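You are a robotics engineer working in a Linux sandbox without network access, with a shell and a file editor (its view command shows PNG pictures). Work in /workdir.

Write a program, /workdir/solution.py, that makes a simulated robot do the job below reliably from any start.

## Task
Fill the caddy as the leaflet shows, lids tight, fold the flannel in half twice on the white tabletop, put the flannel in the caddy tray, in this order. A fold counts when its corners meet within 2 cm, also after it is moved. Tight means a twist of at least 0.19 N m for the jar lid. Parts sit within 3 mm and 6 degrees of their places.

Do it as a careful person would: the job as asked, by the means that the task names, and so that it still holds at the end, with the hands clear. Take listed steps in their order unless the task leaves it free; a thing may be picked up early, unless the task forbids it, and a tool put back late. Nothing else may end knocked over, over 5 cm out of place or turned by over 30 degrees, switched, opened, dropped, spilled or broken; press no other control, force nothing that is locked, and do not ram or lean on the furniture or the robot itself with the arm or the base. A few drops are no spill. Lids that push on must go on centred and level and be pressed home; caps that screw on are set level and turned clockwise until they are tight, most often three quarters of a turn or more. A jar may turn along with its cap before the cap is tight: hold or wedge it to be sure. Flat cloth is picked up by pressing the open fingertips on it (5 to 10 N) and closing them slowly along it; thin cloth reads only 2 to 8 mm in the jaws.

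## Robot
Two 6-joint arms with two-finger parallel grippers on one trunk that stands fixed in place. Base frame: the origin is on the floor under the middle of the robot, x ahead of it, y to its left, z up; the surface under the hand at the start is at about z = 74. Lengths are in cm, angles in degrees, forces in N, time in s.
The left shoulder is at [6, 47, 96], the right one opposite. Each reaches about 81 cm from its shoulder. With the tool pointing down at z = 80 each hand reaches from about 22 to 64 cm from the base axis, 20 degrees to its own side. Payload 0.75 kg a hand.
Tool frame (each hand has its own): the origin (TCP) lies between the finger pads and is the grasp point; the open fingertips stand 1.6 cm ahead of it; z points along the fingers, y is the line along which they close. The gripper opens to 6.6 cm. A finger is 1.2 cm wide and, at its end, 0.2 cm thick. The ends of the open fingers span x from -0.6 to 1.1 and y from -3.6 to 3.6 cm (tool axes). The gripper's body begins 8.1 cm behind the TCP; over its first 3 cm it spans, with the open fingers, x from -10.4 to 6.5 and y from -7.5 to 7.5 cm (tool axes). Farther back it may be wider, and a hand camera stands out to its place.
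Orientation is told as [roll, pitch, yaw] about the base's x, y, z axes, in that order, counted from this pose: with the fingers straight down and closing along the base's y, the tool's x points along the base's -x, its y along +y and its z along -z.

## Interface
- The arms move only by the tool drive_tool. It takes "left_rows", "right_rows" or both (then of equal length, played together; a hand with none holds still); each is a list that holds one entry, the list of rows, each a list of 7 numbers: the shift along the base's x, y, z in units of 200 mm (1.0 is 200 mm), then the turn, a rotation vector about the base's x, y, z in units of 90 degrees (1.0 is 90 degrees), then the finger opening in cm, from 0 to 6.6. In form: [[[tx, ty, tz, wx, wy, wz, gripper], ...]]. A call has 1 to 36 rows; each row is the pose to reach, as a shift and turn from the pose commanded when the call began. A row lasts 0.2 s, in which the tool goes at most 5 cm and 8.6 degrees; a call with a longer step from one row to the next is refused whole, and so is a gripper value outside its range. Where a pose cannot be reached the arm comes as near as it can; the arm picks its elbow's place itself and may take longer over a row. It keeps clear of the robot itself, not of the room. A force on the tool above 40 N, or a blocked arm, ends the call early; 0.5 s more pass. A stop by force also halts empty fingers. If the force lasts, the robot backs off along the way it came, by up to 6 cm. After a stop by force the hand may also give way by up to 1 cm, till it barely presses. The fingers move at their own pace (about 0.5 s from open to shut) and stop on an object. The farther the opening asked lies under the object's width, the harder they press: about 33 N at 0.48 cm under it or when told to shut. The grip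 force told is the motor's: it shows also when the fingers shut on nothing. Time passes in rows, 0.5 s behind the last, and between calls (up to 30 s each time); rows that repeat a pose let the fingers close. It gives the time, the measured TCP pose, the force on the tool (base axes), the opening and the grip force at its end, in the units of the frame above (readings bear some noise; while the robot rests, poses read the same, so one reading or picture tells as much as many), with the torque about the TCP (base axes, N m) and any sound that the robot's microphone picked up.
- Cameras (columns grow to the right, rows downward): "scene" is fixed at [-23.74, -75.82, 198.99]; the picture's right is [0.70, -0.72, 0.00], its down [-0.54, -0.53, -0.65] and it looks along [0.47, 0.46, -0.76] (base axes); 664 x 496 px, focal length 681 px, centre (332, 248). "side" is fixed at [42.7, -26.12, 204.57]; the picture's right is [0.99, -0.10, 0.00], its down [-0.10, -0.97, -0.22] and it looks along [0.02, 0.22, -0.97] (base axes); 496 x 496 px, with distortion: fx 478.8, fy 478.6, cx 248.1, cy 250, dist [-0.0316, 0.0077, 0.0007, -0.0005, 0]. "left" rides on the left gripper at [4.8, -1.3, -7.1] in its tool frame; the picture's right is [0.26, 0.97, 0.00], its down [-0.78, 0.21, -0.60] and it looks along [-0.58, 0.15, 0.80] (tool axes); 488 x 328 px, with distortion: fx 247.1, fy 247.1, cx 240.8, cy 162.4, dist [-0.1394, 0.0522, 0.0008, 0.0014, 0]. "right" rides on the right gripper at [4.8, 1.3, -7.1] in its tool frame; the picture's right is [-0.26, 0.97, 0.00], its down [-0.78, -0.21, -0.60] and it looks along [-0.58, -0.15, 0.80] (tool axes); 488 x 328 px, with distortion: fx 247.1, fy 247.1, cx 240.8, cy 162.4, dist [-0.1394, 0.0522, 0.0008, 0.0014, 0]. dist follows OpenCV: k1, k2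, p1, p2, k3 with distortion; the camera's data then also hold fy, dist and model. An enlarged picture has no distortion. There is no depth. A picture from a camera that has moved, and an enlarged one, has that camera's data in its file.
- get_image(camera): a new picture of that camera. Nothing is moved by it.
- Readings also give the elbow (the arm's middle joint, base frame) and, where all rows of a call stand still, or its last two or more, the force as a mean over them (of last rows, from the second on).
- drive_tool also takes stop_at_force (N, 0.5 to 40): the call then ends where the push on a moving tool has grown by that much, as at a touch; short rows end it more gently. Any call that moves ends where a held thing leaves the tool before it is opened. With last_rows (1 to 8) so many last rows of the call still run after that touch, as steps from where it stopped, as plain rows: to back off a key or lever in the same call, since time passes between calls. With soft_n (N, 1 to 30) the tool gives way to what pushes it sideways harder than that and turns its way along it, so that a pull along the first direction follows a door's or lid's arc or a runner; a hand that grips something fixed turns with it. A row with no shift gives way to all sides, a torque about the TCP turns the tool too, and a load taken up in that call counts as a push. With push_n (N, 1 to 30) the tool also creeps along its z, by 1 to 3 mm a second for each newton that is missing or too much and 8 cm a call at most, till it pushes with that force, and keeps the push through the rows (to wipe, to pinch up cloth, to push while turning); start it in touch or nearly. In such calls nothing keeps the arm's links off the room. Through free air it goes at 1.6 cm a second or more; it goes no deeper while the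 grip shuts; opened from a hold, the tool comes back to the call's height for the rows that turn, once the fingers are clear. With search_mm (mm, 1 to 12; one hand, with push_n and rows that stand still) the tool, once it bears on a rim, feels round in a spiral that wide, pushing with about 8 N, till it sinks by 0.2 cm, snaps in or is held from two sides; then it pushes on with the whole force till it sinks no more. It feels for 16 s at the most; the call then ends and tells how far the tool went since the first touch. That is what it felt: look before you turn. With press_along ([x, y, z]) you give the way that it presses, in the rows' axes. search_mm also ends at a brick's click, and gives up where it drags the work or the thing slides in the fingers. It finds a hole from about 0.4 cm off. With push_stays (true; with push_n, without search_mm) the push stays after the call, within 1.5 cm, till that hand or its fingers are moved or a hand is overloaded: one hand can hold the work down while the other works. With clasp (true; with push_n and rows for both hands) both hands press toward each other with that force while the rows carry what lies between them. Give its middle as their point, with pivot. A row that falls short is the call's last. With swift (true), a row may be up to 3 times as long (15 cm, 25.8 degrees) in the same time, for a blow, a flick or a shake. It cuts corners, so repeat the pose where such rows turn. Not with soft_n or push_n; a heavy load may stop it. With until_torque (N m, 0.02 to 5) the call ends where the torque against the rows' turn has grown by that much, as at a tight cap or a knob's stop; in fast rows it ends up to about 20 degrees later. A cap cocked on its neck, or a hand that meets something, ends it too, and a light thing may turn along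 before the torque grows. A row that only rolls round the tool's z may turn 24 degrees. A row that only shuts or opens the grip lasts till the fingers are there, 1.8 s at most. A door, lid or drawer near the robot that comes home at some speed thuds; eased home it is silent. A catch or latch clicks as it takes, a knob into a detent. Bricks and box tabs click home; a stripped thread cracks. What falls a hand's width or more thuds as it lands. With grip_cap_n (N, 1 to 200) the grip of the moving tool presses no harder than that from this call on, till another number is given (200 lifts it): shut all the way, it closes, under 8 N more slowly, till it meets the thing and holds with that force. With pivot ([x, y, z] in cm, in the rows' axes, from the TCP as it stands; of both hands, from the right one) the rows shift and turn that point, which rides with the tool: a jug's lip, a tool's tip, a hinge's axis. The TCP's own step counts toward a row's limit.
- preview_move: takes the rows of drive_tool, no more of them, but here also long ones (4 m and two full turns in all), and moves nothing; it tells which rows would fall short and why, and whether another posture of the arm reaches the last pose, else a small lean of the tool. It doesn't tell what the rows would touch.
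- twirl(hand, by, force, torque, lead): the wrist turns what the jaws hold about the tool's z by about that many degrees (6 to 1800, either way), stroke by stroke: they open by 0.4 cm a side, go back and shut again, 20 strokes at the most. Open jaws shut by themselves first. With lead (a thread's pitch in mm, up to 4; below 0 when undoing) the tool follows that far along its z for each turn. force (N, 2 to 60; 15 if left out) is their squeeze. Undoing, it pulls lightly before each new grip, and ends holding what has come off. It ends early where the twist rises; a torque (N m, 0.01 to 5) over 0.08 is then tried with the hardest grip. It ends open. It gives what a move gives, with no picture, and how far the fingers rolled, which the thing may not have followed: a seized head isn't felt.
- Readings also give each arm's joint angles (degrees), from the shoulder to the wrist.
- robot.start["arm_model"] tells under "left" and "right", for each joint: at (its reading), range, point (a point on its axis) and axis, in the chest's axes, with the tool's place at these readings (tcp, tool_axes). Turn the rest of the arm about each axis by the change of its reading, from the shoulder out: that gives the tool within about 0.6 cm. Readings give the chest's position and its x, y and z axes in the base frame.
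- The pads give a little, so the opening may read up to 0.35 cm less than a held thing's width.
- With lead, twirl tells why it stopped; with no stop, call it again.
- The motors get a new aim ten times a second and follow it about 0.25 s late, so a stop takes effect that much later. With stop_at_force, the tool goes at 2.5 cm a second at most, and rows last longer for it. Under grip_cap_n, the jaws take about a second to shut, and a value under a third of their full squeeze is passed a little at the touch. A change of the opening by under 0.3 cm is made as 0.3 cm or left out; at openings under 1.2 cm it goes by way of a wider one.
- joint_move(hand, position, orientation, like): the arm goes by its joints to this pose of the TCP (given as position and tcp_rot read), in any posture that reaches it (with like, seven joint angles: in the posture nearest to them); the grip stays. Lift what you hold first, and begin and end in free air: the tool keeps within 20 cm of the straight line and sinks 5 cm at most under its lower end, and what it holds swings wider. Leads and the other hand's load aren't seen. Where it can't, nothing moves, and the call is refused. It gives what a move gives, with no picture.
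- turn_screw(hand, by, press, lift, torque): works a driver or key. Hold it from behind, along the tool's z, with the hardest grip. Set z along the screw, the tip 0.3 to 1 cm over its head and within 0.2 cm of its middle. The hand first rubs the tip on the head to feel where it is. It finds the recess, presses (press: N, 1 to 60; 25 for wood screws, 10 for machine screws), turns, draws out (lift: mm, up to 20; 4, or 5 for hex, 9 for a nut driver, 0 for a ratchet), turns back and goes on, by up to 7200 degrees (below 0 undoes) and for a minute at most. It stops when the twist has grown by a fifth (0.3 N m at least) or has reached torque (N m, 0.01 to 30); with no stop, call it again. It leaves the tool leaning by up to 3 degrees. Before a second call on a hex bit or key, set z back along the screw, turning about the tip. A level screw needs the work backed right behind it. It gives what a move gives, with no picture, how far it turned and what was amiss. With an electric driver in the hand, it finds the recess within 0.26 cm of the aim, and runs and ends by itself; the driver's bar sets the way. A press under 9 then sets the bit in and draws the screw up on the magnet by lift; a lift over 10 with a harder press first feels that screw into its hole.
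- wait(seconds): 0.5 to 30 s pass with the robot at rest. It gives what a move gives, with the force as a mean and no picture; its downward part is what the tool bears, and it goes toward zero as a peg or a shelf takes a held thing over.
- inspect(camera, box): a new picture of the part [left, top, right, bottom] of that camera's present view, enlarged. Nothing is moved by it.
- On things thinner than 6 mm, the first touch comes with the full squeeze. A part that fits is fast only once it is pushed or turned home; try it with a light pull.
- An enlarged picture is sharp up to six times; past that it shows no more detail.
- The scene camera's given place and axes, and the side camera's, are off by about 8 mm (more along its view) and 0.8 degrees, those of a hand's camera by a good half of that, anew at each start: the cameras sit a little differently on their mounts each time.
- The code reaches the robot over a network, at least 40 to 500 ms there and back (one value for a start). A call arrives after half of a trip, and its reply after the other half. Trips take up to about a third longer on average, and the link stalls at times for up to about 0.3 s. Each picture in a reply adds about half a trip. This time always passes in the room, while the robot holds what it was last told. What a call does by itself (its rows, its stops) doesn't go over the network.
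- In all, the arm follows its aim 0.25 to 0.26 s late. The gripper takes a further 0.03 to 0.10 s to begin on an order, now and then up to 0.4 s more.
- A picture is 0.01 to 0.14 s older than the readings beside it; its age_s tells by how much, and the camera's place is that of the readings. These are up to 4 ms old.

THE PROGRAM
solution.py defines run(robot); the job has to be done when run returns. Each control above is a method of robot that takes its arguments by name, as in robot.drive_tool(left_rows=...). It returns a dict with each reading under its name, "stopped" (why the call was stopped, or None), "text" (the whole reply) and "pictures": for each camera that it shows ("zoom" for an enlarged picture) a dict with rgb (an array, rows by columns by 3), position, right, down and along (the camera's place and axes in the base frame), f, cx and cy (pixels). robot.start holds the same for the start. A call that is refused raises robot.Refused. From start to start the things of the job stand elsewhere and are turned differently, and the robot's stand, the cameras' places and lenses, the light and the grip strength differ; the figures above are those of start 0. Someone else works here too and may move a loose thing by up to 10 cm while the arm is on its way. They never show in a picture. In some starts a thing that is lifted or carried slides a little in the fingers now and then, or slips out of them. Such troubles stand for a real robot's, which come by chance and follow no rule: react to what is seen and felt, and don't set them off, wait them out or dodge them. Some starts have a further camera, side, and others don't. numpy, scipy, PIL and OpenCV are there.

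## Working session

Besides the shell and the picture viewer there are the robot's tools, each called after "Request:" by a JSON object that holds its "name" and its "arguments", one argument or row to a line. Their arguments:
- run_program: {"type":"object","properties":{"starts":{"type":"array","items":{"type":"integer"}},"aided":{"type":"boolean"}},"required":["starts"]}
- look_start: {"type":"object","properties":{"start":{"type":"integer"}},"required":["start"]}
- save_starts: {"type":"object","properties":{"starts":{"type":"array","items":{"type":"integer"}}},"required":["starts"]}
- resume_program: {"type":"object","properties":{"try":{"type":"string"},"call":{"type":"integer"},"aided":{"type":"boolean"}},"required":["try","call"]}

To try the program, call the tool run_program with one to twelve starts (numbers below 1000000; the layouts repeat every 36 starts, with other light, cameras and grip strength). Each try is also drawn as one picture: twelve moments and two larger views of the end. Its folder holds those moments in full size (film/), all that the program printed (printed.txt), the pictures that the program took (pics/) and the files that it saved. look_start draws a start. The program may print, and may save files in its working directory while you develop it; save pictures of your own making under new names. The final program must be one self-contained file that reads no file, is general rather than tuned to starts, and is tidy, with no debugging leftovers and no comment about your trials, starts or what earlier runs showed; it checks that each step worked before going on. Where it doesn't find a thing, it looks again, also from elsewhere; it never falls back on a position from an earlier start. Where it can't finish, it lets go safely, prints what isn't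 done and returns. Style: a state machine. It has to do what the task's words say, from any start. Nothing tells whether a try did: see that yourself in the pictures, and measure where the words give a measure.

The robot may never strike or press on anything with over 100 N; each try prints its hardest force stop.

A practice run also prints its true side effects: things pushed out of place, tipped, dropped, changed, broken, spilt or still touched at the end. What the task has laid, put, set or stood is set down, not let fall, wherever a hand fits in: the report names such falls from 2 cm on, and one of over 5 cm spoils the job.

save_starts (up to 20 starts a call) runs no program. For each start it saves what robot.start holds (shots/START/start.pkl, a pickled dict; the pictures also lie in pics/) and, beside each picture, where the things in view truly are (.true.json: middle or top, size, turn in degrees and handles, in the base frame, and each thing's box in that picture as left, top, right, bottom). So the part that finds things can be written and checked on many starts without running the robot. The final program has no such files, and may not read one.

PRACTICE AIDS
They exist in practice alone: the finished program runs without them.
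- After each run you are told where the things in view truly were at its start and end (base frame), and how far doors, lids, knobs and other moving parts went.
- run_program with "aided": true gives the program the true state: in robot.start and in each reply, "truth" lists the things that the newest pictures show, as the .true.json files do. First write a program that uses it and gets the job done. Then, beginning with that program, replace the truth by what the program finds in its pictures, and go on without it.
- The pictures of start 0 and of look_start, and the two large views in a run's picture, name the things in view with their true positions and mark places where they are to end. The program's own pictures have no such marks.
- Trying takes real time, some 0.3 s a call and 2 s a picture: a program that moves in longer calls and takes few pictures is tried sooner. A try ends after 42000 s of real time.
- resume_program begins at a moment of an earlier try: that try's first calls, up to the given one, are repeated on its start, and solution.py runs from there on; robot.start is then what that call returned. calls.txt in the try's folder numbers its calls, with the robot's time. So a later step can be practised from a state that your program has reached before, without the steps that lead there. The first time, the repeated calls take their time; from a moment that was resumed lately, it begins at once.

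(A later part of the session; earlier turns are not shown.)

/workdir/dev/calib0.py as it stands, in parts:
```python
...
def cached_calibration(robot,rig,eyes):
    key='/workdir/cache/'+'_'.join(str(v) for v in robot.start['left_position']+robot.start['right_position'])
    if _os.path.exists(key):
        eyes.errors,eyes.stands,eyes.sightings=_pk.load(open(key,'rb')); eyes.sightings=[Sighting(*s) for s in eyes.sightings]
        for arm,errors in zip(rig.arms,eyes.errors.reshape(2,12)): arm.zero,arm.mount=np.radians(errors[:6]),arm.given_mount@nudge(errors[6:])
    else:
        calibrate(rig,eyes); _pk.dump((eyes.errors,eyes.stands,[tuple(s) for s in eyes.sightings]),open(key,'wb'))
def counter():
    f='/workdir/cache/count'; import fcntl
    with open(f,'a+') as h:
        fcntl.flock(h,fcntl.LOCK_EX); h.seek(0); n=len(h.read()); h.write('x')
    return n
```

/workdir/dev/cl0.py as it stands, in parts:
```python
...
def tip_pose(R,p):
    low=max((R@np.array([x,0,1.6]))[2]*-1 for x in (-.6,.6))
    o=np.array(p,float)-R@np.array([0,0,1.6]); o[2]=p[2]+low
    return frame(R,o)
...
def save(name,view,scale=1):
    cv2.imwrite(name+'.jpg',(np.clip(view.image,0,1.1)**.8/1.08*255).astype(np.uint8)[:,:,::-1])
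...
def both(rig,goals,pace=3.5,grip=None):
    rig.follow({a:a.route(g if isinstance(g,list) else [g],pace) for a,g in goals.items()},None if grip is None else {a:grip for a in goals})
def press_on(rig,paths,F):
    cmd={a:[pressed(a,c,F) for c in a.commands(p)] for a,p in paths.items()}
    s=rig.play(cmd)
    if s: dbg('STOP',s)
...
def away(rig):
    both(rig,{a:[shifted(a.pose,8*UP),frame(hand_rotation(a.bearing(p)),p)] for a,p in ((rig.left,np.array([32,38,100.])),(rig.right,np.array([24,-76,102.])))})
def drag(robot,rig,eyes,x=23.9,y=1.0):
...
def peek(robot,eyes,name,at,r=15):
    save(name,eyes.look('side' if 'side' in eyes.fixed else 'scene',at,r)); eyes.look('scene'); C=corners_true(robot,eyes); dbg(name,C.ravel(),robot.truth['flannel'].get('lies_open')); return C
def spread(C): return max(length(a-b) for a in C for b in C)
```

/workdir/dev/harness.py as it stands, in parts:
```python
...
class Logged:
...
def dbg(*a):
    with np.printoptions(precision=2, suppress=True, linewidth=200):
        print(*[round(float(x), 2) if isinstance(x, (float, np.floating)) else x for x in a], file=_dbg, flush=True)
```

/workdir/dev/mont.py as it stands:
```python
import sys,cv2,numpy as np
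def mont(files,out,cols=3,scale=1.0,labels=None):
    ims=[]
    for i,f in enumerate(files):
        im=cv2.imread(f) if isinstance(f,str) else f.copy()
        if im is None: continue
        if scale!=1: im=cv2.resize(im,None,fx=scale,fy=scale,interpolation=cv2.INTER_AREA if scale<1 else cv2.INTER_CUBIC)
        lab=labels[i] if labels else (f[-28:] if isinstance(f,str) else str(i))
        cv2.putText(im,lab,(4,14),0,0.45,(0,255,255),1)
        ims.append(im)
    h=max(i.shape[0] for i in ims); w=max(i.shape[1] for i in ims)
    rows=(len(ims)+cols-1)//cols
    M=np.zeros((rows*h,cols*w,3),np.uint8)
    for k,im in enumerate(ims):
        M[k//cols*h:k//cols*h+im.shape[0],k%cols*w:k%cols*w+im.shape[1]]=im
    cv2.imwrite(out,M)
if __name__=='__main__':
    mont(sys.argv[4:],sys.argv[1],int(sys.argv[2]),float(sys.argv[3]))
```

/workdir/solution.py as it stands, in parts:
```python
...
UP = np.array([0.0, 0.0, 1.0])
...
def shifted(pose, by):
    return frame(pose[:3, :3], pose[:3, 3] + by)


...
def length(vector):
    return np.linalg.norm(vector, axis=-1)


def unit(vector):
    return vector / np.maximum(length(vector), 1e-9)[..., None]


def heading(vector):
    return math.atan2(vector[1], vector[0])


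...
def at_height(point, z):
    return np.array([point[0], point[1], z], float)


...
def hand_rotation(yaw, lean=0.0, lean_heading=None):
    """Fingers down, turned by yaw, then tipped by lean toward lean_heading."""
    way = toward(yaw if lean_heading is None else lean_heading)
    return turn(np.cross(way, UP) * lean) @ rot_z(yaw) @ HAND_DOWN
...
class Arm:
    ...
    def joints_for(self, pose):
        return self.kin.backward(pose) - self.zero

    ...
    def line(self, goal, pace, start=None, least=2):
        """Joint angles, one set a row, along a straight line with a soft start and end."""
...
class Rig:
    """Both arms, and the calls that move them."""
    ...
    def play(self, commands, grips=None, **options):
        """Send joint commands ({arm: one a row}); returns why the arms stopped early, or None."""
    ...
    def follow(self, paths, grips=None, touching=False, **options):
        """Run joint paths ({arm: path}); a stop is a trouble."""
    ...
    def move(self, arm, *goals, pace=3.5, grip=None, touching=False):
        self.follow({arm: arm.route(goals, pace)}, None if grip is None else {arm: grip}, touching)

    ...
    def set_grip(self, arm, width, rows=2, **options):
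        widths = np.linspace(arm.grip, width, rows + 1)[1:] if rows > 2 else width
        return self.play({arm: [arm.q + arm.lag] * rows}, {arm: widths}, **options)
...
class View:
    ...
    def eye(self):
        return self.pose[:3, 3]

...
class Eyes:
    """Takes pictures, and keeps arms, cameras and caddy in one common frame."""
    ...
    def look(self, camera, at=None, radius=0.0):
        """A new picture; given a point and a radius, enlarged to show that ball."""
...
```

Request:
{"name": "run_program", "arguments": {
  "starts": [33,69,105,141,177,213],
  "aided": true
}}

```text
start 33: the program ran to its end; ended at 100 s after 57 calls; force stops 0; side effects: none; picture: runs/017_start33/film.png
truly, at the start (base frame, cm): caddy middle [46.9, -31.0, 75.5], turned 70.0 degrees; soaking jar middle [32.6, 28.0, 76.8], turned -9.0 degrees; ring sieve middle [32.9, 40.0, 76.3], turned 20.0 degrees; silver wash bottle middle [48.6, 54.4, 78.5], turned 135.0 degrees; eye loupe middle [44.2, 34.2, 76.2], turned -122.0 degrees; ring brush middle [26.3, 32.2, 78.5], turned -59.0 degrees; jar lid middle [54.0, 41.6, 74.7], turned 42.0 degrees; bottle cap middle [50.0, 23.3, 75.0], turned -127.0 degrees; flannel middle [47.0, 6.3, 74.2], its own corners [[30.8, 19.1, 74.1], [33.7, -9.3, 74.3], [63.2, -6.6, 74.1], [60.5, 21.9, 74.1]], 97% lying open; white tabletop top [56.2, 7.5, 74.0], turned -90.0 degrees; caddy tray top [42.6, -29.5, 74.8], turned 70.0 degrees
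truly, at the end (base frame, cm): caddy middle [46.9, -31.0, 75.5], turned 70.0 degrees; soaking jar middle [32.6, 28.0, 76.8], turned -9.0 degrees; ring sieve middle [32.9, 40.0, 76.3], turned 20.0 degrees; silver wash bottle middle [48.6, 54.4, 78.5], turned 135.0 degrees; eye loupe middle [44.2, 34.2, 76.2], turned -122.0 degrees; ring brush middle [26.3, 32.2, 78.5], turned -59.0 degrees; jar lid middle [54.0, 41.6, 74.7], turned 42.0 degrees; bottle cap middle [50.0, 23.3, 75.0], turned -127.0 degrees; flannel middle [41.3, -21.8, 75.9], its own corners [[36.2, -32.6, 75.8], [33.3, -9.9, 74.1], [30.5, -11.7, 74.1], [42.4, -33.9, 74.9]], 39% lying open; white tabletop top [56.2, 7.5, 74.0], turned -90.0 degrees; caddy tray top [42.6, -29.5, 74.8], turned 70.0 degrees

start 69: the program ran to its end; ended at 100 s after 57 calls; force stops 0; side effects: none; picture: runs/017_start69/film.png
truly, at the start (base frame, cm): caddy middle [46.9, -31.1, 75.5], turned 70.0 degrees; soaking jar middle [32.6, 27.9, 76.8], turned -9.0 degrees; ring sieve middle [32.9, 40.0, 76.3], turned 20.0 degrees; silver wash bottle middle [48.6, 54.3, 78.5], turned 135.0 degrees; eye loupe middle [44.2, 34.2, 76.2], turned -122.0 degrees; ring brush middle [26.3, 32.2, 78.5], turned -59.0 degrees; jar lid middle [54.0, 41.6, 74.7], turned 42.0 degrees; bottle cap middle [50.0, 23.3, 75.0], turned -127.0 degrees; flannel middle [47.0, 6.3, 74.2], its own corners [[30.8, 19.1, 74.1], [33.6, -9.3, 74.3], [63.2, -6.6, 74.1], [60.5, 21.9, 74.1]], 97% lying open; white tabletop top [56.2, 7.5, 74.0], turned -90.0 degrees; caddy tray top [42.6, -29.5, 74.8], turned 70.0 degrees
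truly, at the end (base frame, cm): caddy middle [46.9, -31.1, 75.5], turned 70.0 degrees; soaking jar middle [32.6, 27.9, 76.8], turned -9.0 degrees; ring sieve middle [32.9, 40.0, 76.3], turned 20.0 degrees; silver wash bottle middle [48.6, 54.3, 78.5], turned 135.0 degrees; eye loupe middle [44.2, 34.2, 76.2], turned -122.0 degrees; ring brush middle [26.3, 32.2, 78.5], turned -59.0 degrees; jar lid middle [54.0, 41.6, 74.7], turned 42.0 degrees; bottle cap middle [50.0, 23.3, 75.0], turned -127.0 degrees; flannel middle [43.2, -27.9, 75.7], its own corners [[40.3, -13.2, 75.2], [34.0, -36.2, 74.9], [33.3, -35.5, 75.0], [36.9, -29.1, 76.4]], 35% lying open; white tabletop top [56.2, 7.5, 74.0], turned -90.0 degrees; caddy tray top [42.6, -29.5, 74.8], turned 70.0 degrees

start 105: the program ran to its end; ended at 103 s after 57 calls; force stops 0; side effects: none; picture: runs/017_start105/film.png
truly, at the start (base frame, cm): caddy middle [46.9, -31.1, 75.5], turned 70.0 degrees; soaking jar middle [32.6, 27.9, 76.8], turned -9.0 degrees; ring sieve middle [32.9, 40.0, 76.3], turned 20.0 degrees; silver wash bottle middle [48.6, 54.3, 78.5], turned 135.0 degrees; eye loupe middle [44.2, 34.2, 76.2], turned -122.0 degrees; ring brush middle [26.3, 32.2, 78.5], turned -59.0 degrees; jar lid middle [54.0, 41.6, 74.7], turned 42.0 degrees; bottle cap middle [50.0, 23.3, 75.0], turned -127.0 degrees; flannel middle [47.0, 6.3, 74.2], its own corners [[30.8, 19.1, 74.1], [33.6, -9.3, 74.3], [63.2, -6.6, 74.1], [60.5, 21.9, 74.1]], 97% lying open; white tabletop top [56.2, 7.5, 74.0], turned -90.0 degrees; caddy tray top [42.6, -29.5, 74.8], turned 70.0 degrees
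truly, at the end (base frame, cm): caddy middle [46.9, -31.1, 75.5], turned 70.0 degrees; soaking jar middle [32.6, 27.9, 76.8], turned -9.0 degrees; ring sieve middle [32.9, 40.0, 76.3], turned 20.0 degrees; silver wash bottle middle [48.6, 54.3, 78.5], turned 135.0 degrees; eye loupe middle [44.2, 34.2, 76.2], turned -122.0 degrees; ring brush middle [26.3, 32.2, 78.5], turned -59.0 degrees; jar lid middle [54.0, 41.6, 74.7], turned 42.0 degrees; bottle cap middle [50.0, 23.3, 75.0], turned -127.0 degrees; flannel middle [44.2, -26.0, 75.8], its own corners [[40.4, -15.0, 75.6], [35.6, -18.8, 77.9], [34.8, -35.9, 74.9], [36.8, -36.1, 75.7]], 35% lying open; white tabletop top [56.2, 7.5, 74.0], turned -90.0 degrees; caddy tray top [42.6, -29.5, 74.8], turned 70.0 degrees

start 141: the program ran to its end; ended at 114 s after 57 calls; force stops 0; side effects: none; picture: runs/017_start141/film.png
truly, at the start (base frame, cm): caddy middle [46.9, -31.1, 75.5], turned 70.0 degrees; soaking jar middle [32.6, 27.9, 76.8], turned -9.0 degrees; ring sieve middle [32.9, 40.0, 76.3], turned 20.0 degrees; silver wash bottle middle [48.6, 54.3, 78.5], turned 135.0 degrees; eye loupe middle [44.2, 34.2, 76.2], turned -122.0 degrees; ring brush middle [26.3, 32.2, 78.5], turned -59.0 degrees; jar lid middle [54.0, 41.6, 74.7], turned 42.0 degrees; bottle cap middle [50.0, 23.3, 75.0], turned -127.0 degrees; flannel middle [47.0, 6.3, 74.2], its own corners [[30.8, 19.1, 74.1], [33.6, -9.3, 74.3], [63.2, -6.6, 74.1], [60.5, 21.9, 74.1]], 97% lying open; white tabletop top [56.2, 7.5, 74.0], turned -90.0 degrees; caddy tray top [42.6, -29.5, 74.8], turned 70.0 degrees
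truly, at the end (base frame, cm): caddy middle [46.9, -31.1, 75.5], turned 70.0 degrees; soaking jar middle [32.6, 27.9, 76.8], turned -9.0 degrees; ring sieve middle [32.9, 40.0, 76.3], turned 20.0 degrees; silver wash bottle middle [48.6, 54.3, 78.5], turned 135.0 degrees; eye loupe middle [44.2, 34.2, 76.2], turned -122.0 degrees; ring brush middle [26.3, 32.2, 78.5], turned -59.0 degrees; jar lid middle [54.0, 41.6, 74.7], turned 42.0 degrees; bottle cap middle [50.0, 23.3, 75.0], turned -127.0 degrees; flannel middle [37.1, -19.9, 76.2], its own corners [[32.7, -29.8, 76.9], [26.2, -12.2, 74.3], [27.5, -18.5, 74.1], [43.3, -34.6, 75.7]], 34% lying open; white tabletop top [56.2, 7.5, 74.0], turned -90.0 degrees; caddy tray top [42.6, -29.5, 74.8], turned 70.0 degrees

start 177: the program ran to its end; ended at 102 s after 57 calls; force stops 0; side effects: none; picture: runs/017_start177/film.png
truly, at the start (base frame, cm): caddy middle [46.9, -31.1, 75.5], turned 70.0 degrees; soaking jar middle [32.6, 27.9, 76.8], turned -9.0 degrees; ring sieve middle [32.9, 40.0, 76.3], turned 20.0 degrees; silver wash bottle middle [48.6, 54.3, 78.5], turned 135.0 degrees; eye loupe middle [44.2, 34.2, 76.2], turned -122.0 degrees; ring brush middle [26.3, 32.2, 78.5], turned -59.0 degrees; jar lid middle [54.0, 41.6, 74.7], turned 42.0 degrees; bottle cap middle [50.0, 23.3, 75.0], turned -127.0 degrees; flannel middle [47.0, 6.3, 74.2], its own corners [[30.8, 19.1, 74.1], [33.6, -9.3, 74.3], [63.2, -6.6, 74.1], [60.5, 21.9, 74.1]], 97% lying open; white tabletop top [56.2, 7.5, 74.0], turned -90.0 degrees; caddy tray top [42.6, -29.5, 74.8], turned 70.0 degrees
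truly, at the end (base frame, cm): caddy middle [46.9, -31.1, 75.5], turned 70.0 degrees; soaking jar middle [32.6, 27.9, 76.8], turned -9.0 degrees; ring sieve middle [32.9, 40.0, 76.3], turned 20.0 degrees; silver wash bottle middle [48.6, 54.3, 78.5], turned 135.0 degrees; eye loupe middle [44.2, 34.2, 76.2], turned -122.0 degrees; ring brush middle [26.3, 32.2, 78.5], turned -59.0 degrees; jar lid middle [54.0, 41.6, 74.7], turned 42.0 degrees; bottle cap middle [50.0, 23.3, 75.0], turned -127.0 degrees; flannel middle [43.3, -26.2, 75.9], its own corners [[38.3, -15.7, 74.9], [42.7, -24.9, 74.9], [37.3, -37.4, 76.1], [36.5, -33.4, 74.9]], 29% lying open; white tabletop top [56.2, 7.5, 74.0], turned -90.0 degrees; caddy tray top [42.6, -29.5, 74.8], turned 70.0 degrees

start 213: the program ran to its end; ended at 113 s after 57 calls; force stops 0; side effects: none; picture: runs/017_start213/film.png
truly, at the start (base frame, cm): caddy middle [46.9, -31.0, 75.5], turned 70.0 degrees; soaking jar middle [32.6, 28.0, 76.8], turned -9.0 degrees; ring sieve middle [32.9, 40.0, 76.3], turned 20.0 degrees; silver wash bottle middle [48.6, 54.4, 78.5], turned 135.0 degrees; eye loupe middle [44.2, 34.2, 76.2], turned -122.0 degrees; ring brush middle [26.3, 32.2, 78.5], turned -59.0 degrees; jar lid middle [54.0, 41.6, 74.7], turned 42.0 degrees; bottle cap middle [50.0, 23.3, 75.0], turned -127.0 degrees; flannel middle [47.0, 6.3, 74.2], its own corners [[30.8, 19.1, 74.1], [33.7, -9.3, 74.3], [63.2, -6.6, 74.1], [60.5, 21.9, 74.1]], 97% lying open; white tabletop top [56.2, 7.5, 74.0], turned -90.0 degrees; caddy tray top [42.6, -29.5, 74.8], turned 70.0 degrees
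truly, at the end (base frame, cm): caddy middle [46.9, -31.0, 75.5], turned 70.0 degrees; soaking jar middle [32.6, 28.0, 76.8], turned -9.0 degrees; ring sieve middle [32.9, 40.0, 76.3], turned 20.0 degrees; silver wash bottle middle [48.6, 54.4, 78.5], turned 135.0 degrees; eye loupe middle [44.2, 34.2, 76.2], turned -122.0 degrees; ring brush middle [26.3, 32.2, 78.5], turned -59.0 degrees; jar lid middle [54.0, 41.6, 74.7], turned 42.0 degrees; bottle cap middle [50.0, 23.3, 75.0], turned -127.0 degrees; flannel middle [42.9, -26.0, 76.2], its own corners [[39.0, -16.2, 76.1], [43.4, -23.7, 74.9], [37.0, -36.0, 76.0], [38.1, -35.7, 76.2]], 24% lying open; white tabletop top [56.2, 7.5, 74.0], turned -90.0 degrees; caddy tray top [42.6, -29.5, 74.8], turned 70.0 degrees
```

```bash
cd /workdir; for d in runs/017_*; do echo $d; grep -E "VAR|width|moved|GAP|STOP" $d/debug.txt; done; python3 dev/mont.py view/m.png 6 0.53 $(for n in f5 f9 fc; do for d in runs/017_*; do echo $d/$n.jpg; done; done)
```

```text
runs/017_start105
VAR 3 {'side': 3.5, 'h': 3.6}
width  0.28 0.25 [0.2  0.06 0.18] [ 0.17 -0.14  0.11]
moved [ 0.7   0.29  0.7  -0.31]
GAP1 [-1.   -0.09  1.3 ] [-0.9   0.41  1.5 ]
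width  0.39 [ 0.16  0.27 -0.07]
GAP2 [-4.85 19.54 -0.6   0.    0.    0.   -1.4   0.31  0.7   0.5  -0.1   0.2 ] 20.37
width  0.34 [ 0.34 -0.29 -0.04]
GAP3 [  4.83   3.76  -2.3    0.     0.     0.    -0.93 -17.09  -3.     1.07 -17.31  -2.2 ] 21.65 [0.95 6.39]
runs/017_start141
VAR 2 {'side': 3.5, 'h': 2.5}
width  0.26 0.24 [0.17 0.06 0.18] [ 0.08 -0.07  0.08]
moved [ 0.7   0.39  0.7  -0.21]
GAP1 [-0.2  0.   1.5] [-0.5  0.3  1.4]
width  0.62 [ 0.23  0.35 -0.03]
GAP2 [ 1.31  0.69  2.4   0.    0.    0.   -1.1   0.31  0.1   0.09 -1.6   0.  ] 3.53
width  0.31 [ 0.21 -0.27  0.08]
GAP3 [  6.35 -17.66   2.6    0.     0.     0.     1.25  -6.31  -0.2   16.91 -22.55   1.4 ] 28.22 [ 1.93 11.51]
runs/017_start177
VAR 0 {'side': 2, 'h': 2.5}
width  0.21 0.21 [0.06 0.12 0.01] [ 0.01 -0.17  0.07]
moved [ 1.01  0.59  0.4  -0.  ]
GAP1 [3.5  0.07 0.3 ] [3.5  0.07 0.3 ]
width  0.21 [ 0.17  0.34 -0.17]
GAP2 [-4.09 13.34 -0.5   0.    0.    0.    3.9   0.07  0.3   1.91  1.48  1.  ] 15.51
width  0.86 [ 0.42 -0.19  0.04]
GAP3 [ -4.32   9.24   0.     0.     0.     0.    -5.51 -12.45   1.2   -6.27  -8.45   0.  ] 21.76 [0.25 4.22]
runs/017_start213
VAR 1 {'side': 2, 'h': 3.6}
width  0.22 0.26 [0.17 0.1  0.31] [ 0.21 -0.01  0.07]
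moved [ 0.7   0.39  0.8  -0.41]
GAP1 [2.8  0.18 0.4 ] [2.6  0.18 0.3 ]
width  0.5 [0.39 0.26 0.08]
GAP2 [-4.41 11.73 -0.6   0.    0.    0.    3.3  -0.03  0.3   3.71  0.67  0.6 ] 14.09
width  0.34 [ 0.28 -0.29 -0.04]
GAP3 [ -4.34   7.53   1.2    0.     0.     0.    -6.5  -12.25   1.1   -5.39 -11.96   1.3 ] 19.9 [0.34 3.53]
runs/017_start33
VAR 5 {'side': 5, 'h': 3.6}
width  0.36 0.29 [0.11 0.26 0.12] [ 0.04 -0.1   0.04]
moved [ 0.7   0.2   0.8  -0.21]
GAP1 [-1.7  -0.09  0.8 ] [-1.3   0.31  1.2 ]
width  0.7 [ 0.32  0.21 -0.03]
GAP2 [ 2.   -0.51  1.2   0.    0.    0.   -1.6   0.11  0.   -0.12 -2.3   0.  ] 3.84
width  0.76 [ 0.27 -0.26  0.12]
GAP3 [  2.75 -22.72   1.7    0.     0.     0.    -2.81  -1.78   0.     8.94 -24.06   0.8 ] 25.68 [4.57 9.09]
runs/017_start69
VAR 4 {'side': 5, 'h': 2.5}
width  0.25 0.23 [0.25 0.13 0.07] [ 0.42 -0.13  0.01]
moved [ 0.7   0.19  1.   -0.51]
GAP1 [-0.7  -0.09  0.8 ] [-0.5  0.4  1.2]
width  0.32 [ 0.33  0.18 -0.08]
GAP2 [-4.15 19.13  0.    0.    0.    0.   -0.8   0.41  0.3   1.1   0.19  0.3 ] 19.66
width  0.86 [ 0.26 -0.31 -0.15]
GAP3 [ 6.48 22.95  0.3   0.    0.    0.   -0.69  0.71  0.1   2.95  7.08  1.5 ] 23.85 [-1.24  6.41]
```

View /workdir/view/m.png

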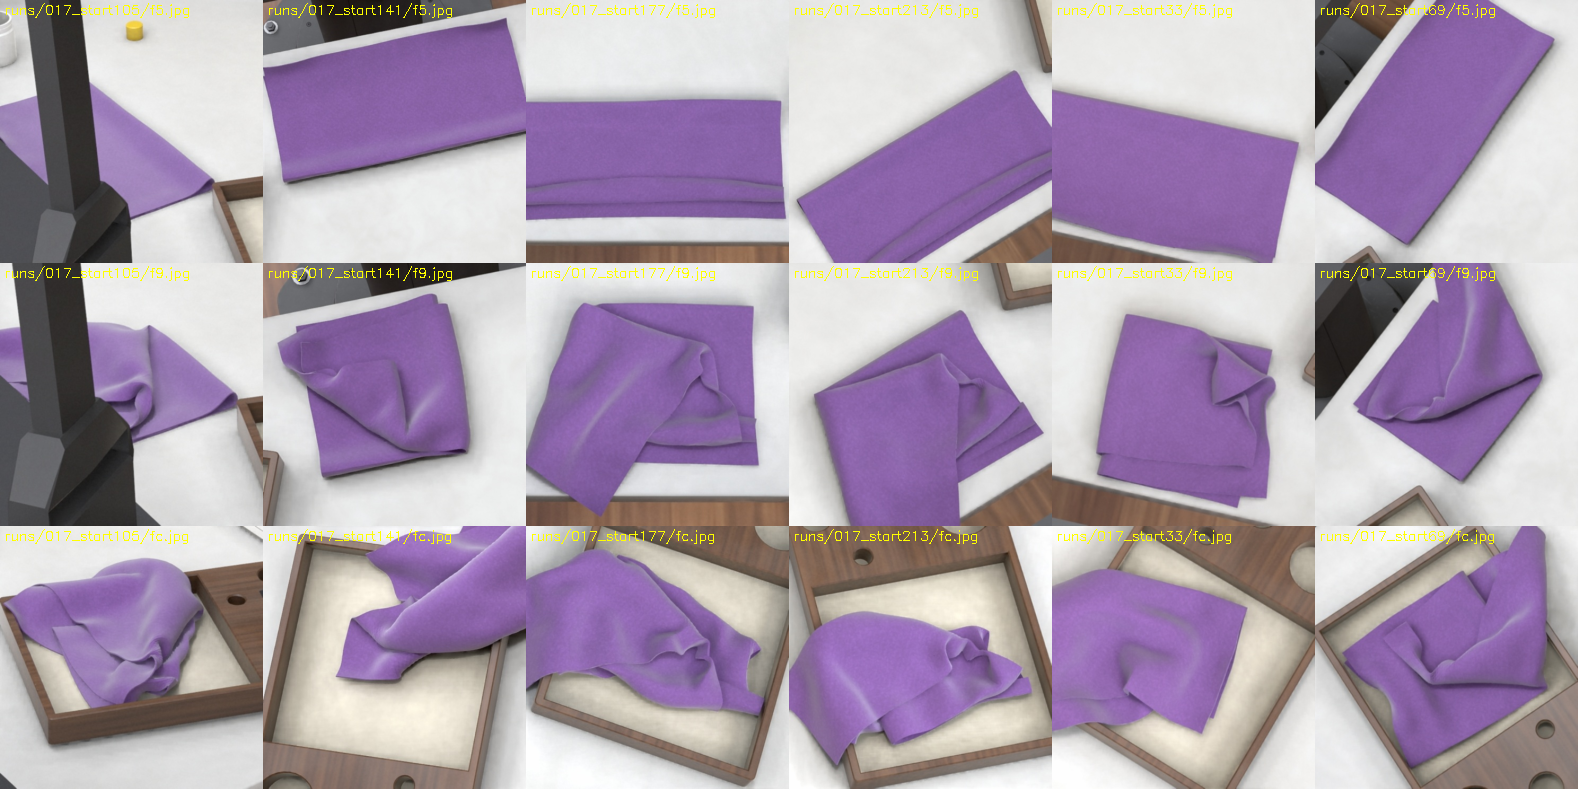

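```bash
cd /workdir && for s in 141 33 69; do grep -E "^f[5689]" runs/017_start$s/debug.txt; done; python3 dev/mont.py view/m.png 4 0.8 $(for s in 141 33 69; do for n in g5 f6 f8 g9; do echo runs/017_start$s/$n.jpg; done; done)
```

```text
f5 [ 25.29  16.29  74.1   25.44 -13.31  74.1   24.94 -13.    75.5   25.09  16.3   75.6 ] 0.51
f6 [ 27.99  15.87  74.9   25.44 -12.71  74.1   24.84 -12.3   75.5   26.99  16.28  76.5 ] 0.47
f8 [ 26.59  -7.22  77.5   25.44 -13.01  74.1   24.44 -12.7   75.    26.09  -7.41  79.6 ] 0.25
f9 [ 26.74 -12.32  76.5   25.44 -13.01  74.1   24.34 -12.7   74.2   25.52 -14.61  74.1 ] 0.26
f5 [ 25.38  16.21  74.1   25.28 -13.39  74.1   23.98 -13.08  75.3   23.68  16.13  74.9 ] 0.5
f6 [ 28.17  15.6   75.2   25.08 -12.68  74.1   23.79 -12.48  75.2   26.67  15.81  77.1 ] 0.47
f8 [ 27.23  -6.4   77.8   25.08 -12.88  74.1   23.48 -12.87  74.3   25.23  -6.29  79.9 ] 0.26
f9 [ 27.08 -13.4   75.3   25.08 -12.88  74.1   23.48 -12.77  74.1   24.97 -15.18  74.1 ] 0.27
f5 [ 25.6   15.96  74.1   25.98 -13.64  74.1   25.48 -13.24  75.3   24.9   15.87  74.9 ] 0.5
f6 [ 26.31  16.06  74.1   25.88 -13.14  74.1   25.38 -12.73  75.3   27.8   15.75  76.1 ] 0.5
f8 [ 21.93   6.09  74.    25.88 -13.14  74.1   25.18 -12.73  74.7   29.24  -5.96  79.5 ] 0.35
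f9 [ 21.73   5.99  74.1   25.88 -13.14  74.1   25.08 -12.73  74.4   26.98 -12.95  74.4 ] 0.35
```

View /workdir/view/m.png

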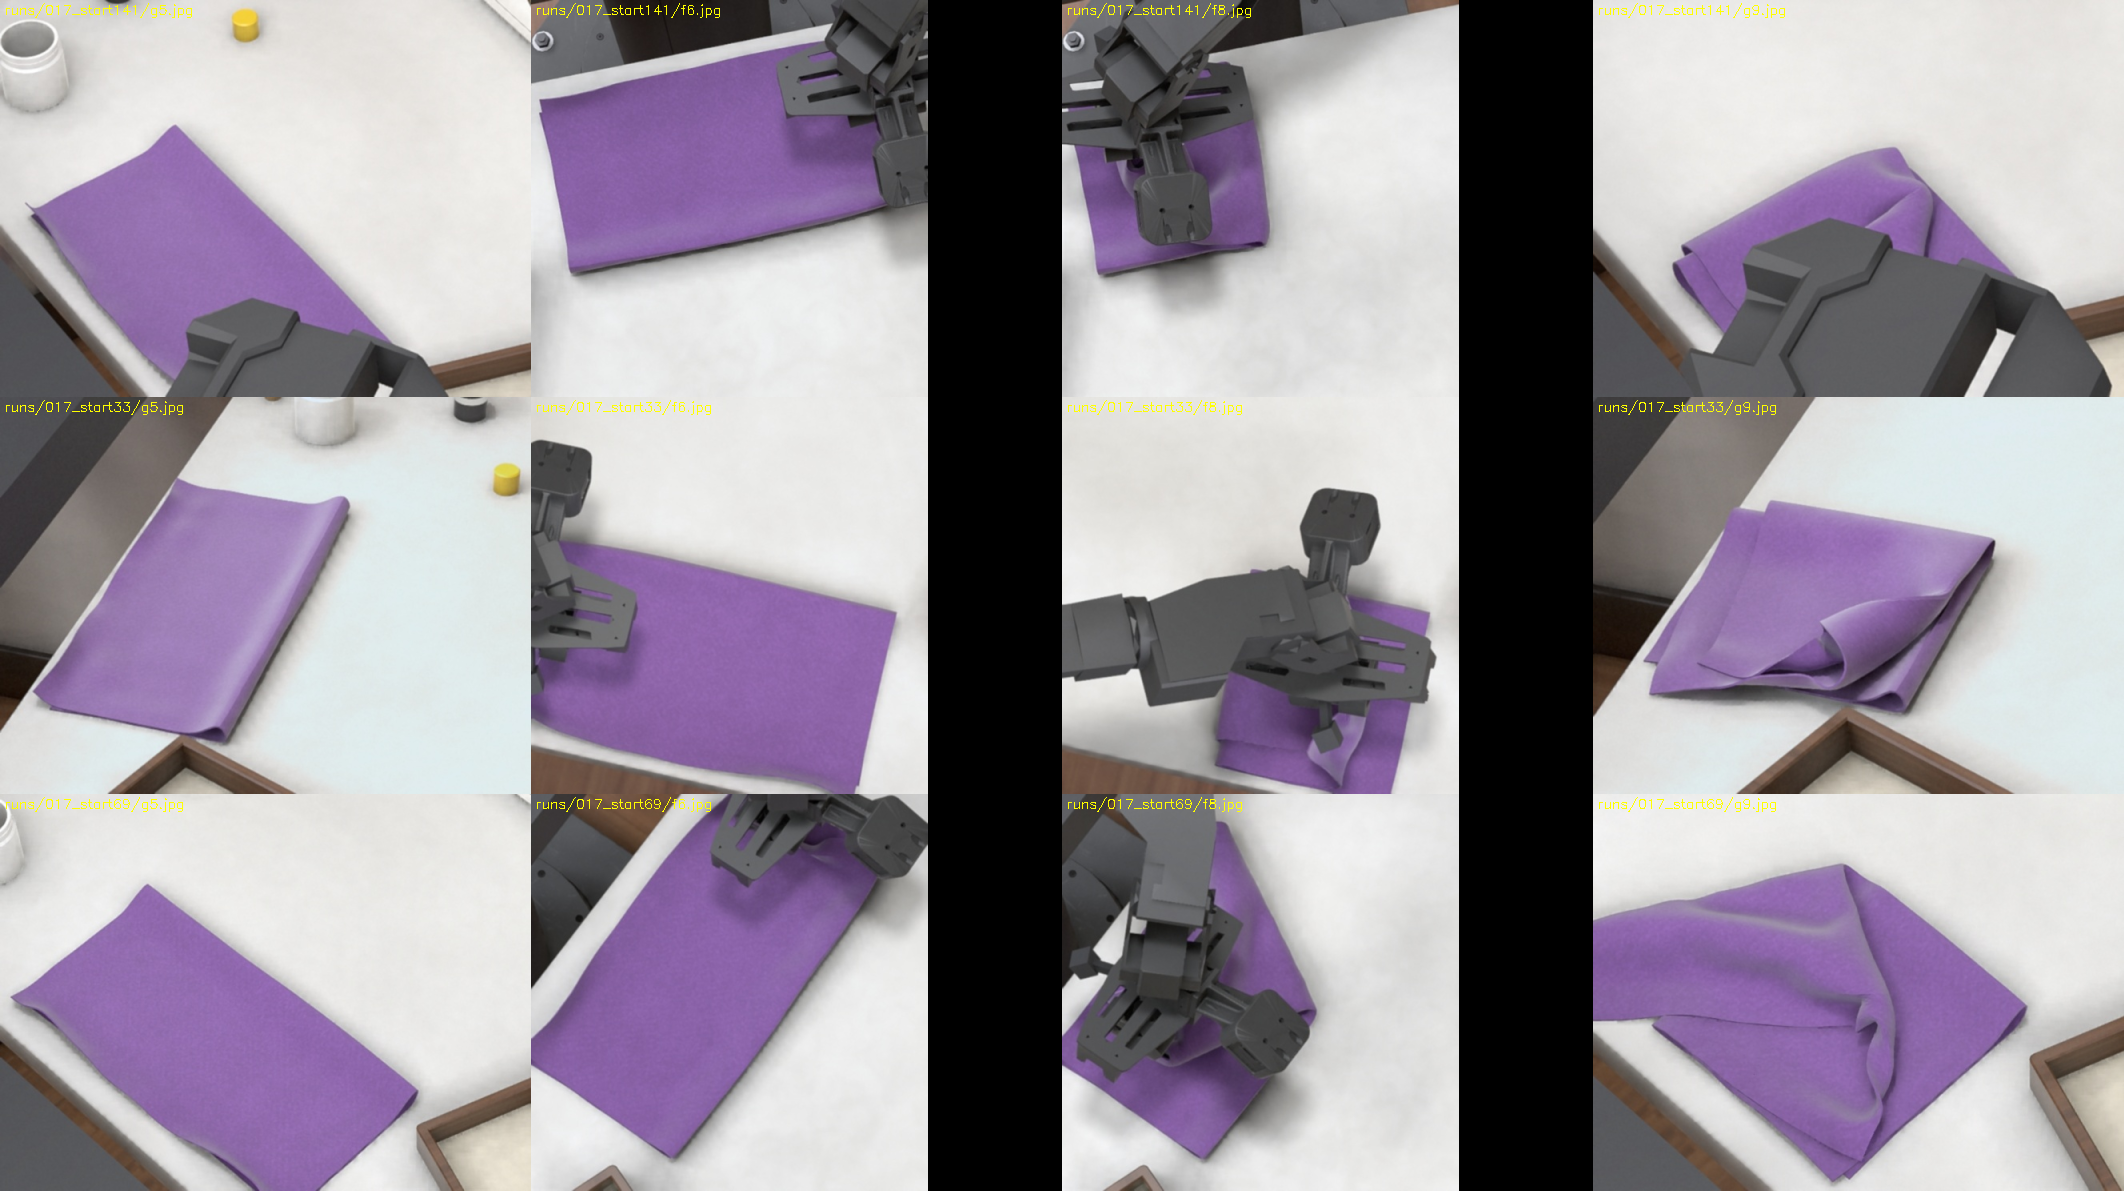

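```bash
cd /workdir
cat >> dev/cl0.py <<'EOF'
def pinch3(rig,spec,w,F=7,z=74.15,n=8):
    """spec: arm -> (R, centre point)"""
    g={a:at_height(spec[a][1],z) for a in spec}; RS={a:spec[a][0] for a in spec}
    both(rig,{a:[tip_pose(RS[a],g[a]+6*UP),tip_pose(RS[a],g[a]+2.2*UP)] for a in spec},grip=w)
    both(rig,{a:tip_pose(RS[a],g[a]+.7*UP) for a in spec},pace=1)
    press_on(rig,{a:a.line(tip_pose(RS[a],g[a]),1.0) for a in spec},F); z0=[a.place-tip_pose(RS[a],g[a])[:3,3] for a in spec]
    s=rig.play({a:[a.q+a.lag]*(n+3) for a in spec},{a:np.linspace(w,0,n+1)[1:] for a in spec})
    if s: press_on(rig,{a:a.line(tip_pose(RS[a],g[a]),1.0,least=4) for a in spec},F)
    dbg('width',(s or '')[:40],*[a.width for a in spec],*z0,*[a.place-tip_pose(RS[a],g[a])[:3,3] for a in spec])
    return g
def lay_path(end,d,hang,run,h,n=22):
    """tips' path that ends at end (+h) after running along d"""
    u=np.linspace(0,1,n)[:,None]
    return end-run*d*(1-u)+UP*(h+(hang-h)*np.sqrt(np.clip(1-u**2,0,1))*.5+(hang-h)*(1-u)*.5)
def tips(rig,RS,P): rig.follow({k:[k.joints_for(tip_pose(RS[k],p)) for p in P[k]] for k in P})
EOF
cat > dev/exp11.py <<'EOF'
VAR=[dict(side=s,w=w,w2=w2,F=F) for s in (4,5.5) for w,w2,F in ((4.2,5,7),(5,6.4,7),(4.2,6.4,11))]
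def run(robot):
    robot=Logged(robot); T=robot.truth; n=counter(); V=VAR[n%len(VAR)]
    rig=Rig(robot); eyes=Eyes(rig); cached_calibration(robot,rig,eyes); dbg('VAR',n,V)
    L,Rr=rig.left,rig.right; mid=np.array([36,0,76.]); X,Y=np.eye(3)[:2]
    C=drag(robot,rig,eyes,27); lean=math.radians(14)
    along=unit(at_height(C[3]+C[0]-C[2]-C[1],0)); sd=V['side']
    RS={L:hand_rotation(heading(-along),lean),Rr:hand_rotation(heading(along),lean)}
    e={L:(C[3]+C[0])/2-sd*along,Rr:(C[2]+C[1])/2+sd*along}; half=length(e[L]-e[Rr])/2
    both(rig,{k:[shifted(k.pose,6*UP),tip_pose(RS[k],e[k]+8*UP)] for k in e})
    a=pinch3(rig,{k:(RS[k],e[k]) for k in e},V['w']); peek(robot,eyes,'f2',mid)
    both(rig,{k:tip_pose(RS[k],a[k]+16*UP) for k in e},1.5); C=peek(robot,eyes,'f3',mid); save('g3',eyes.look('scene',mid+5*X+5*UP,17))
    RS={L:hand_rotation(-math.pi/2,lean),Rr:hand_rotation(math.pi/2,lean)}
    P={k:lay_path(np.array([29,2+s*half,74.15]),-X,14,15,.7) for k,s in ((L,1),(Rr,-1))}
    both(rig,{k:tip_pose(RS[k],P[k][0]+UP) for k in e},1.5); tips(rig,RS,P); peek(robot,eyes,'f4',mid)
    rig.play({k:[k.q+k.lag]*4 for k in a},{k:[1,2,3,4] for k in a})
    both(rig,{k:shifted(k.pose,4*UP-X) for k in a},1.5); away(rig)
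    C=peek(robot,eyes,'f5',mid); save('g5',eyes.look('scene',mid,15)); dbg('GAP1',C[3]-C[0],C[2]-C[1])
    across=unit(at_height(C[0]+C[3]-C[1]-C[2],0)); fw=np.cross(across,UP)
    R=hand_rotation(heading(fw)); e=C.mean(0)-7*fw
    rig.move(L,tip_pose(R,e+10*UP)); a=pinch3(rig,{L:(R,e)},V['w2'],V['F'],74.3)[L]; peek(robot,eyes,'f6',mid)
    rig.move(L,tip_pose(R,a+16*UP),pace=1.5); peek(robot,eyes,'f7',mid); save('g7',eyes.look('scene',a+8*UP,13))
    P=lay_path(np.array([32,-2,74.3]),-Y,14,15,.9); R=hand_rotation(0)
    rig.move(L,tip_pose(R,P[0]+UP),pace=1.5); tips(rig,{L:R},{L:P}); peek(robot,eyes,'f8',mid); dbg(L.width)
    rig.set_grip(L,4.5,4); rig.move(L,shifted(L.pose,4*UP-Y),pace=1.5); away(rig); mid=np.array([32,3,75.])
    C=peek(robot,eyes,'f9',mid,11); save('g9',eyes.look('scene',mid,11)); dbg('GAP2',(C-C[1]).ravel(),spread(C))
EOF
rm -f cache/count; cat src/*.py dev/harness.py dev/calib0.py dev/cl0.py dev/exp11.py > solution.py
```

```text
(no output)
```

Request:
{"name": "run_program", "arguments": {
  "starts": [33,69,105,141,177,213],
  "aided": true
}}

```text
start 33: the program ran to its end; ended at 82 s after 50 calls; force stops 0; side effects: none; picture: runs/018_start33/film.png
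truly, at the start (base frame, cm): caddy middle [46.9, -31.0, 75.5], turned 70.0 degrees; soaking jar middle [32.6, 28.0, 76.8], turned -9.0 degrees; ring sieve middle [32.9, 40.0, 76.3], turned 20.0 degrees; silver wash bottle middle [48.6, 54.4, 78.5], turned 135.0 degrees; eye loupe middle [44.2, 34.2, 76.2], turned -122.0 degrees; ring brush middle [26.3, 32.2, 78.5], turned -59.0 degrees; jar lid middle [54.0, 41.6, 74.7], turned 42.0 degrees; bottle cap middle [50.0, 23.3, 75.0], turned -127.0 degrees; flannel middle [47.0, 6.3, 74.2], its own corners [[30.8, 19.1, 74.1], [33.7, -9.3, 74.3], [63.2, -6.6, 74.1], [60.5, 21.9, 74.1]], 97% lying open; white tabletop top [56.2, 7.5, 74.0], turned -90.0 degrees; caddy tray top [42.6, -29.5, 74.8], turned 70.0 degrees
truly, at the end (base frame, cm): caddy middle [46.9, -31.0, 75.5], turned 70.0 degrees; soaking jar middle [32.6, 28.0, 76.8], turned -9.0 degrees; ring sieve middle [32.9, 40.0, 76.3], turned 20.0 degrees; silver wash bottle middle [48.6, 54.4, 78.5], turned 135.0 degrees; eye loupe middle [44.2, 34.2, 76.2], turned -122.0 degrees; ring brush middle [26.3, 32.2, 78.5], turned -59.0 degrees; jar lid middle [54.0, 41.6, 74.7], turned 42.0 degrees; bottle cap middle [50.0, 23.3, 75.0], turned -127.0 degrees; flannel middle [31.6, 3.2, 74.6], its own corners [[38.0, 9.9, 74.4], [37.2, 12.4, 74.4], [39.2, 9.5, 74.1], [39.1, 9.8, 74.4]], 27% lying open; white tabletop top [56.2, 7.5, 74.0], turned -90.0 degrees; caddy tray top [42.6, -29.5, 74.8], turned 70.0 degrees

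start 69: the program ran to its end; ended at 88 s after 49 calls; force stops 0; side effects: none; picture: runs/018_start69/film.png
truly, at the start (base frame, cm): caddy middle [46.9, -31.1, 75.5], turned 70.0 degrees; soaking jar middle [32.6, 27.9, 76.8], turned -9.0 degrees; ring sieve middle [32.9, 40.0, 76.3], turned 20.0 degrees; silver wash bottle middle [48.6, 54.3, 78.5], turned 135.0 degrees; eye loupe middle [44.2, 34.2, 76.2], turned -122.0 degrees; ring brush middle [26.3, 32.2, 78.5], turned -59.0 degrees; jar lid middle [54.0, 41.6, 74.7], turned 42.0 degrees; bottle cap middle [50.0, 23.3, 75.0], turned -127.0 degrees; flannel middle [47.0, 6.3, 74.2], its own corners [[30.8, 19.1, 74.1], [33.6, -9.3, 74.3], [63.2, -6.6, 74.1], [60.5, 21.9, 74.1]], 97% lying open; white tabletop top [56.2, 7.5, 74.0], turned -90.0 degrees; caddy tray top [42.6, -29.5, 74.8], turned 70.0 degrees
truly, at the end (base frame, cm): caddy middle [46.9, -31.1, 75.5], turned 70.0 degrees; soaking jar middle [32.6, 27.9, 76.8], turned -9.0 degrees; ring sieve middle [32.9, 40.0, 76.3], turned 20.0 degrees; silver wash bottle middle [48.6, 54.3, 78.5], turned 135.0 degrees; eye loupe middle [44.2, 34.2, 76.2], turned -122.0 degrees; ring brush middle [26.3, 32.2, 78.5], turned -59.0 degrees; jar lid middle [54.0, 41.6, 74.7], turned 42.0 degrees; bottle cap middle [50.0, 23.3, 75.0], turned -127.0 degrees; flannel middle [31.7, 6.3, 75.6], its own corners [[35.7, 15.9, 74.1], [31.0, 2.1, 74.1], [37.2, 11.4, 74.1], [40.6, 8.9, 74.1]], 23% lying open; white tabletop top [56.2, 7.5, 74.0], turned -90.0 degrees; caddy tray top [42.6, -29.5, 74.8], turned 70.0 degrees

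start 105: the program ran to its end; ended at 85 s after 49 calls; force stops 0; side effects: none; picture: runs/018_start105/film.png
truly, at the start (base frame, cm): caddy middle [46.9, -31.1, 75.5], turned 70.0 degrees; soaking jar middle [32.6, 27.9, 76.8], turned -9.0 degrees; ring sieve middle [32.9, 40.0, 76.3], turned 20.0 degrees; silver wash bottle middle [48.6, 54.3, 78.5], turned 135.0 degrees; eye loupe middle [44.2, 34.2, 76.2], turned -122.0 degrees; ring brush middle [26.3, 32.2, 78.5], turned -59.0 degrees; jar lid middle [54.0, 41.6, 74.7], turned 42.0 degrees; bottle cap middle [50.0, 23.3, 75.0], turned -127.0 degrees; flannel middle [47.0, 6.3, 74.2], its own corners [[30.8, 19.1, 74.1], [33.6, -9.3, 74.3], [63.2, -6.6, 74.1], [60.5, 21.9, 74.1]], 97% lying open; white tabletop top [56.2, 7.5, 74.0], turned -90.0 degrees; caddy tray top [42.6, -29.5, 74.8], turned 70.0 degrees
truly, at the end (base frame, cm): caddy middle [46.9, -31.1, 75.5], turned 70.0 degrees; soaking jar middle [32.6, 27.9, 76.8], turned -9.0 degrees; ring sieve middle [32.9, 40.0, 76.3], turned 20.0 degrees; silver wash bottle middle [48.6, 54.3, 78.5], turned 135.0 degrees; eye loupe middle [44.2, 34.2, 76.2], turned -122.0 degrees; ring brush middle [26.3, 32.2, 78.5], turned -59.0 degrees; jar lid middle [54.0, 41.6, 74.7], turned 42.0 degrees; bottle cap middle [50.0, 23.3, 75.0], turned -127.0 degrees; flannel middle [30.6, 2.1, 75.0], its own corners [[33.8, 12.1, 74.1], [35.0, 8.4, 74.1], [37.4, 7.7, 74.1], [34.2, 12.1, 74.2]], 26% lying open; white tabletop top [56.2, 7.5, 74.0], turned -90.0 degrees; caddy tray top [42.6, -29.5, 74.8], turned 70.0 degrees

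start 141: the program ran to its end; ended at 95 s after 49 calls; force stops 0; side effects: none; picture: runs/018_start141/film.png
truly, at the start (base frame, cm): caddy middle [46.9, -31.1, 75.5], turned 70.0 degrees; soaking jar middle [32.6, 27.9, 76.8], turned -9.0 degrees; ring sieve middle [32.9, 40.0, 76.3], turned 20.0 degrees; silver wash bottle middle [48.6, 54.3, 78.5], turned 135.0 degrees; eye loupe middle [44.2, 34.2, 76.2], turned -122.0 degrees; ring brush middle [26.3, 32.2, 78.5], turned -59.0 degrees; jar lid middle [54.0, 41.6, 74.7], turned 42.0 degrees; bottle cap middle [50.0, 23.3, 75.0], turned -127.0 degrees; flannel middle [47.0, 6.3, 74.2], its own corners [[30.8, 19.1, 74.1], [33.6, -9.3, 74.3], [63.2, -6.6, 74.1], [60.5, 21.9, 74.1]], 97% lying open; white tabletop top [56.2, 7.5, 74.0], turned -90.0 degrees; caddy tray top [42.6, -29.5, 74.8], turned 70.0 degrees
truly, at the end (base frame, cm): caddy middle [46.9, -31.1, 75.5], turned 70.0 degrees; soaking jar middle [32.6, 27.9, 76.8], turned -9.0 degrees; ring sieve middle [32.9, 40.0, 76.3], turned 20.0 degrees; silver wash bottle middle [48.6, 54.3, 78.5], turned 135.0 degrees; eye loupe middle [44.2, 34.2, 76.2], turned -122.0 degrees; ring brush middle [26.3, 32.2, 78.5], turned -59.0 degrees; jar lid middle [54.0, 41.6, 74.7], turned 42.0 degrees; bottle cap middle [50.0, 23.3, 75.0], turned -127.0 degrees; flannel middle [31.7, 5.8, 75.2], its own corners [[34.6, 18.0, 74.1], [30.3, 0.5, 74.1], [37.5, 11.6, 74.2], [37.3, 11.1, 76.1]], 25% lying open; white tabletop top [56.2, 7.5, 74.0], turned -90.0 degrees; caddy tray top [42.6, -29.5, 74.8], turned 70.0 degrees

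start 177: the program ran to its end; ended at 80 s after 49 calls; force stops 0; side effects: none; picture: runs/018_start177/film.png
truly, at the start (base frame, cm): caddy middle [46.9, -31.1, 75.5], turned 70.0 degrees; soaking jar middle [32.6, 27.9, 76.8], turned -9.0 degrees; ring sieve middle [32.9, 40.0, 76.3], turned 20.0 degrees; silver wash bottle middle [48.6, 54.3, 78.5], turned 135.0 degrees; eye loupe middle [44.2, 34.2, 76.2], turned -122.0 degrees; ring brush middle [26.3, 32.2, 78.5], turned -59.0 degrees; jar lid middle [54.0, 41.6, 74.7], turned 42.0 degrees; bottle cap middle [50.0, 23.3, 75.0], turned -127.0 degrees; flannel middle [47.0, 6.3, 74.2], its own corners [[30.8, 19.1, 74.1], [33.6, -9.3, 74.3], [63.2, -6.6, 74.1], [60.5, 21.9, 74.1]], 97% lying open; white tabletop top [56.2, 7.5, 74.0], turned -90.0 degrees; caddy tray top [42.6, -29.5, 74.8], turned 70.0 degrees
truly, at the end (base frame, cm): caddy middle [46.9, -31.1, 75.5], turned 70.0 degrees; soaking jar middle [32.6, 27.9, 76.8], turned -9.0 degrees; ring sieve middle [32.9, 40.0, 76.3], turned 20.0 degrees; silver wash bottle middle [48.6, 54.3, 78.5], turned 135.0 degrees; eye loupe middle [44.2, 34.2, 76.2], turned -122.0 degrees; ring brush middle [26.3, 32.2, 78.5], turned -59.0 degrees; jar lid middle [54.0, 41.6, 74.7], turned 42.0 degrees; bottle cap middle [50.0, 23.3, 75.0], turned -127.0 degrees; flannel middle [31.3, 5.4, 75.7], its own corners [[34.4, 16.0, 74.1], [31.8, -3.2, 74.1], [35.2, 12.2, 74.7], [36.4, 11.7, 75.8]], 22% lying open; white tabletop top [56.2, 7.5, 74.0], turned -90.0 degrees; caddy tray top [42.6, -29.5, 74.8], turned 70.0 degrees

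start 213: the program ran to its end; ended at 90 s after 50 calls; force stops 0; side effects: none; picture: runs/018_start213/film.png
truly, at the start (base frame, cm): caddy middle [46.9, -31.0, 75.5], turned 70.0 degrees; soaking jar middle [32.6, 28.0, 76.8], turned -9.0 degrees; ring sieve middle [32.9, 40.0, 76.3], turned 20.0 degrees; silver wash bottle middle [48.6, 54.4, 78.5], turned 135.0 degrees; eye loupe middle [44.2, 34.2, 76.2], turned -122.0 degrees; ring brush middle [26.3, 32.2, 78.5], turned -59.0 degrees; jar lid middle [54.0, 41.6, 74.7], turned 42.0 degrees; bottle cap middle [50.0, 23.3, 75.0], turned -127.0 degrees; flannel middle [47.0, 6.3, 74.2], its own corners [[30.8, 19.1, 74.1], [33.7, -9.3, 74.3], [63.2, -6.6, 74.1], [60.5, 21.9, 74.1]], 97% lying open; white tabletop top [56.2, 7.5, 74.0], turned -90.0 degrees; caddy tray top [42.6, -29.5, 74.8], turned 70.0 degrees
truly, at the end (base frame, cm): caddy middle [46.9, -31.0, 75.5], turned 70.0 degrees; soaking jar middle [32.6, 28.0, 76.8], turned -9.0 degrees; ring sieve middle [32.9, 40.0, 76.3], turned 20.0 degrees; silver wash bottle middle [48.6, 54.4, 78.5], turned 135.0 degrees; eye loupe middle [44.2, 34.2, 76.2], turned -122.0 degrees; ring brush middle [26.3, 32.2, 78.5], turned -59.0 degrees; jar lid middle [54.0, 41.6, 74.7], turned 42.0 degrees; bottle cap middle [50.0, 23.3, 75.0], turned -127.0 degrees; flannel middle [31.8, 2.8, 74.7], its own corners [[37.8, 9.7, 74.5], [37.6, 12.1, 74.5], [37.4, 9.7, 74.1], [37.7, 9.9, 74.6]], 28% lying open; white tabletop top [56.2, 7.5, 74.0], turned -90.0 degrees; caddy tray top [42.6, -29.5, 74.8], turned 70.0 degrees
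```

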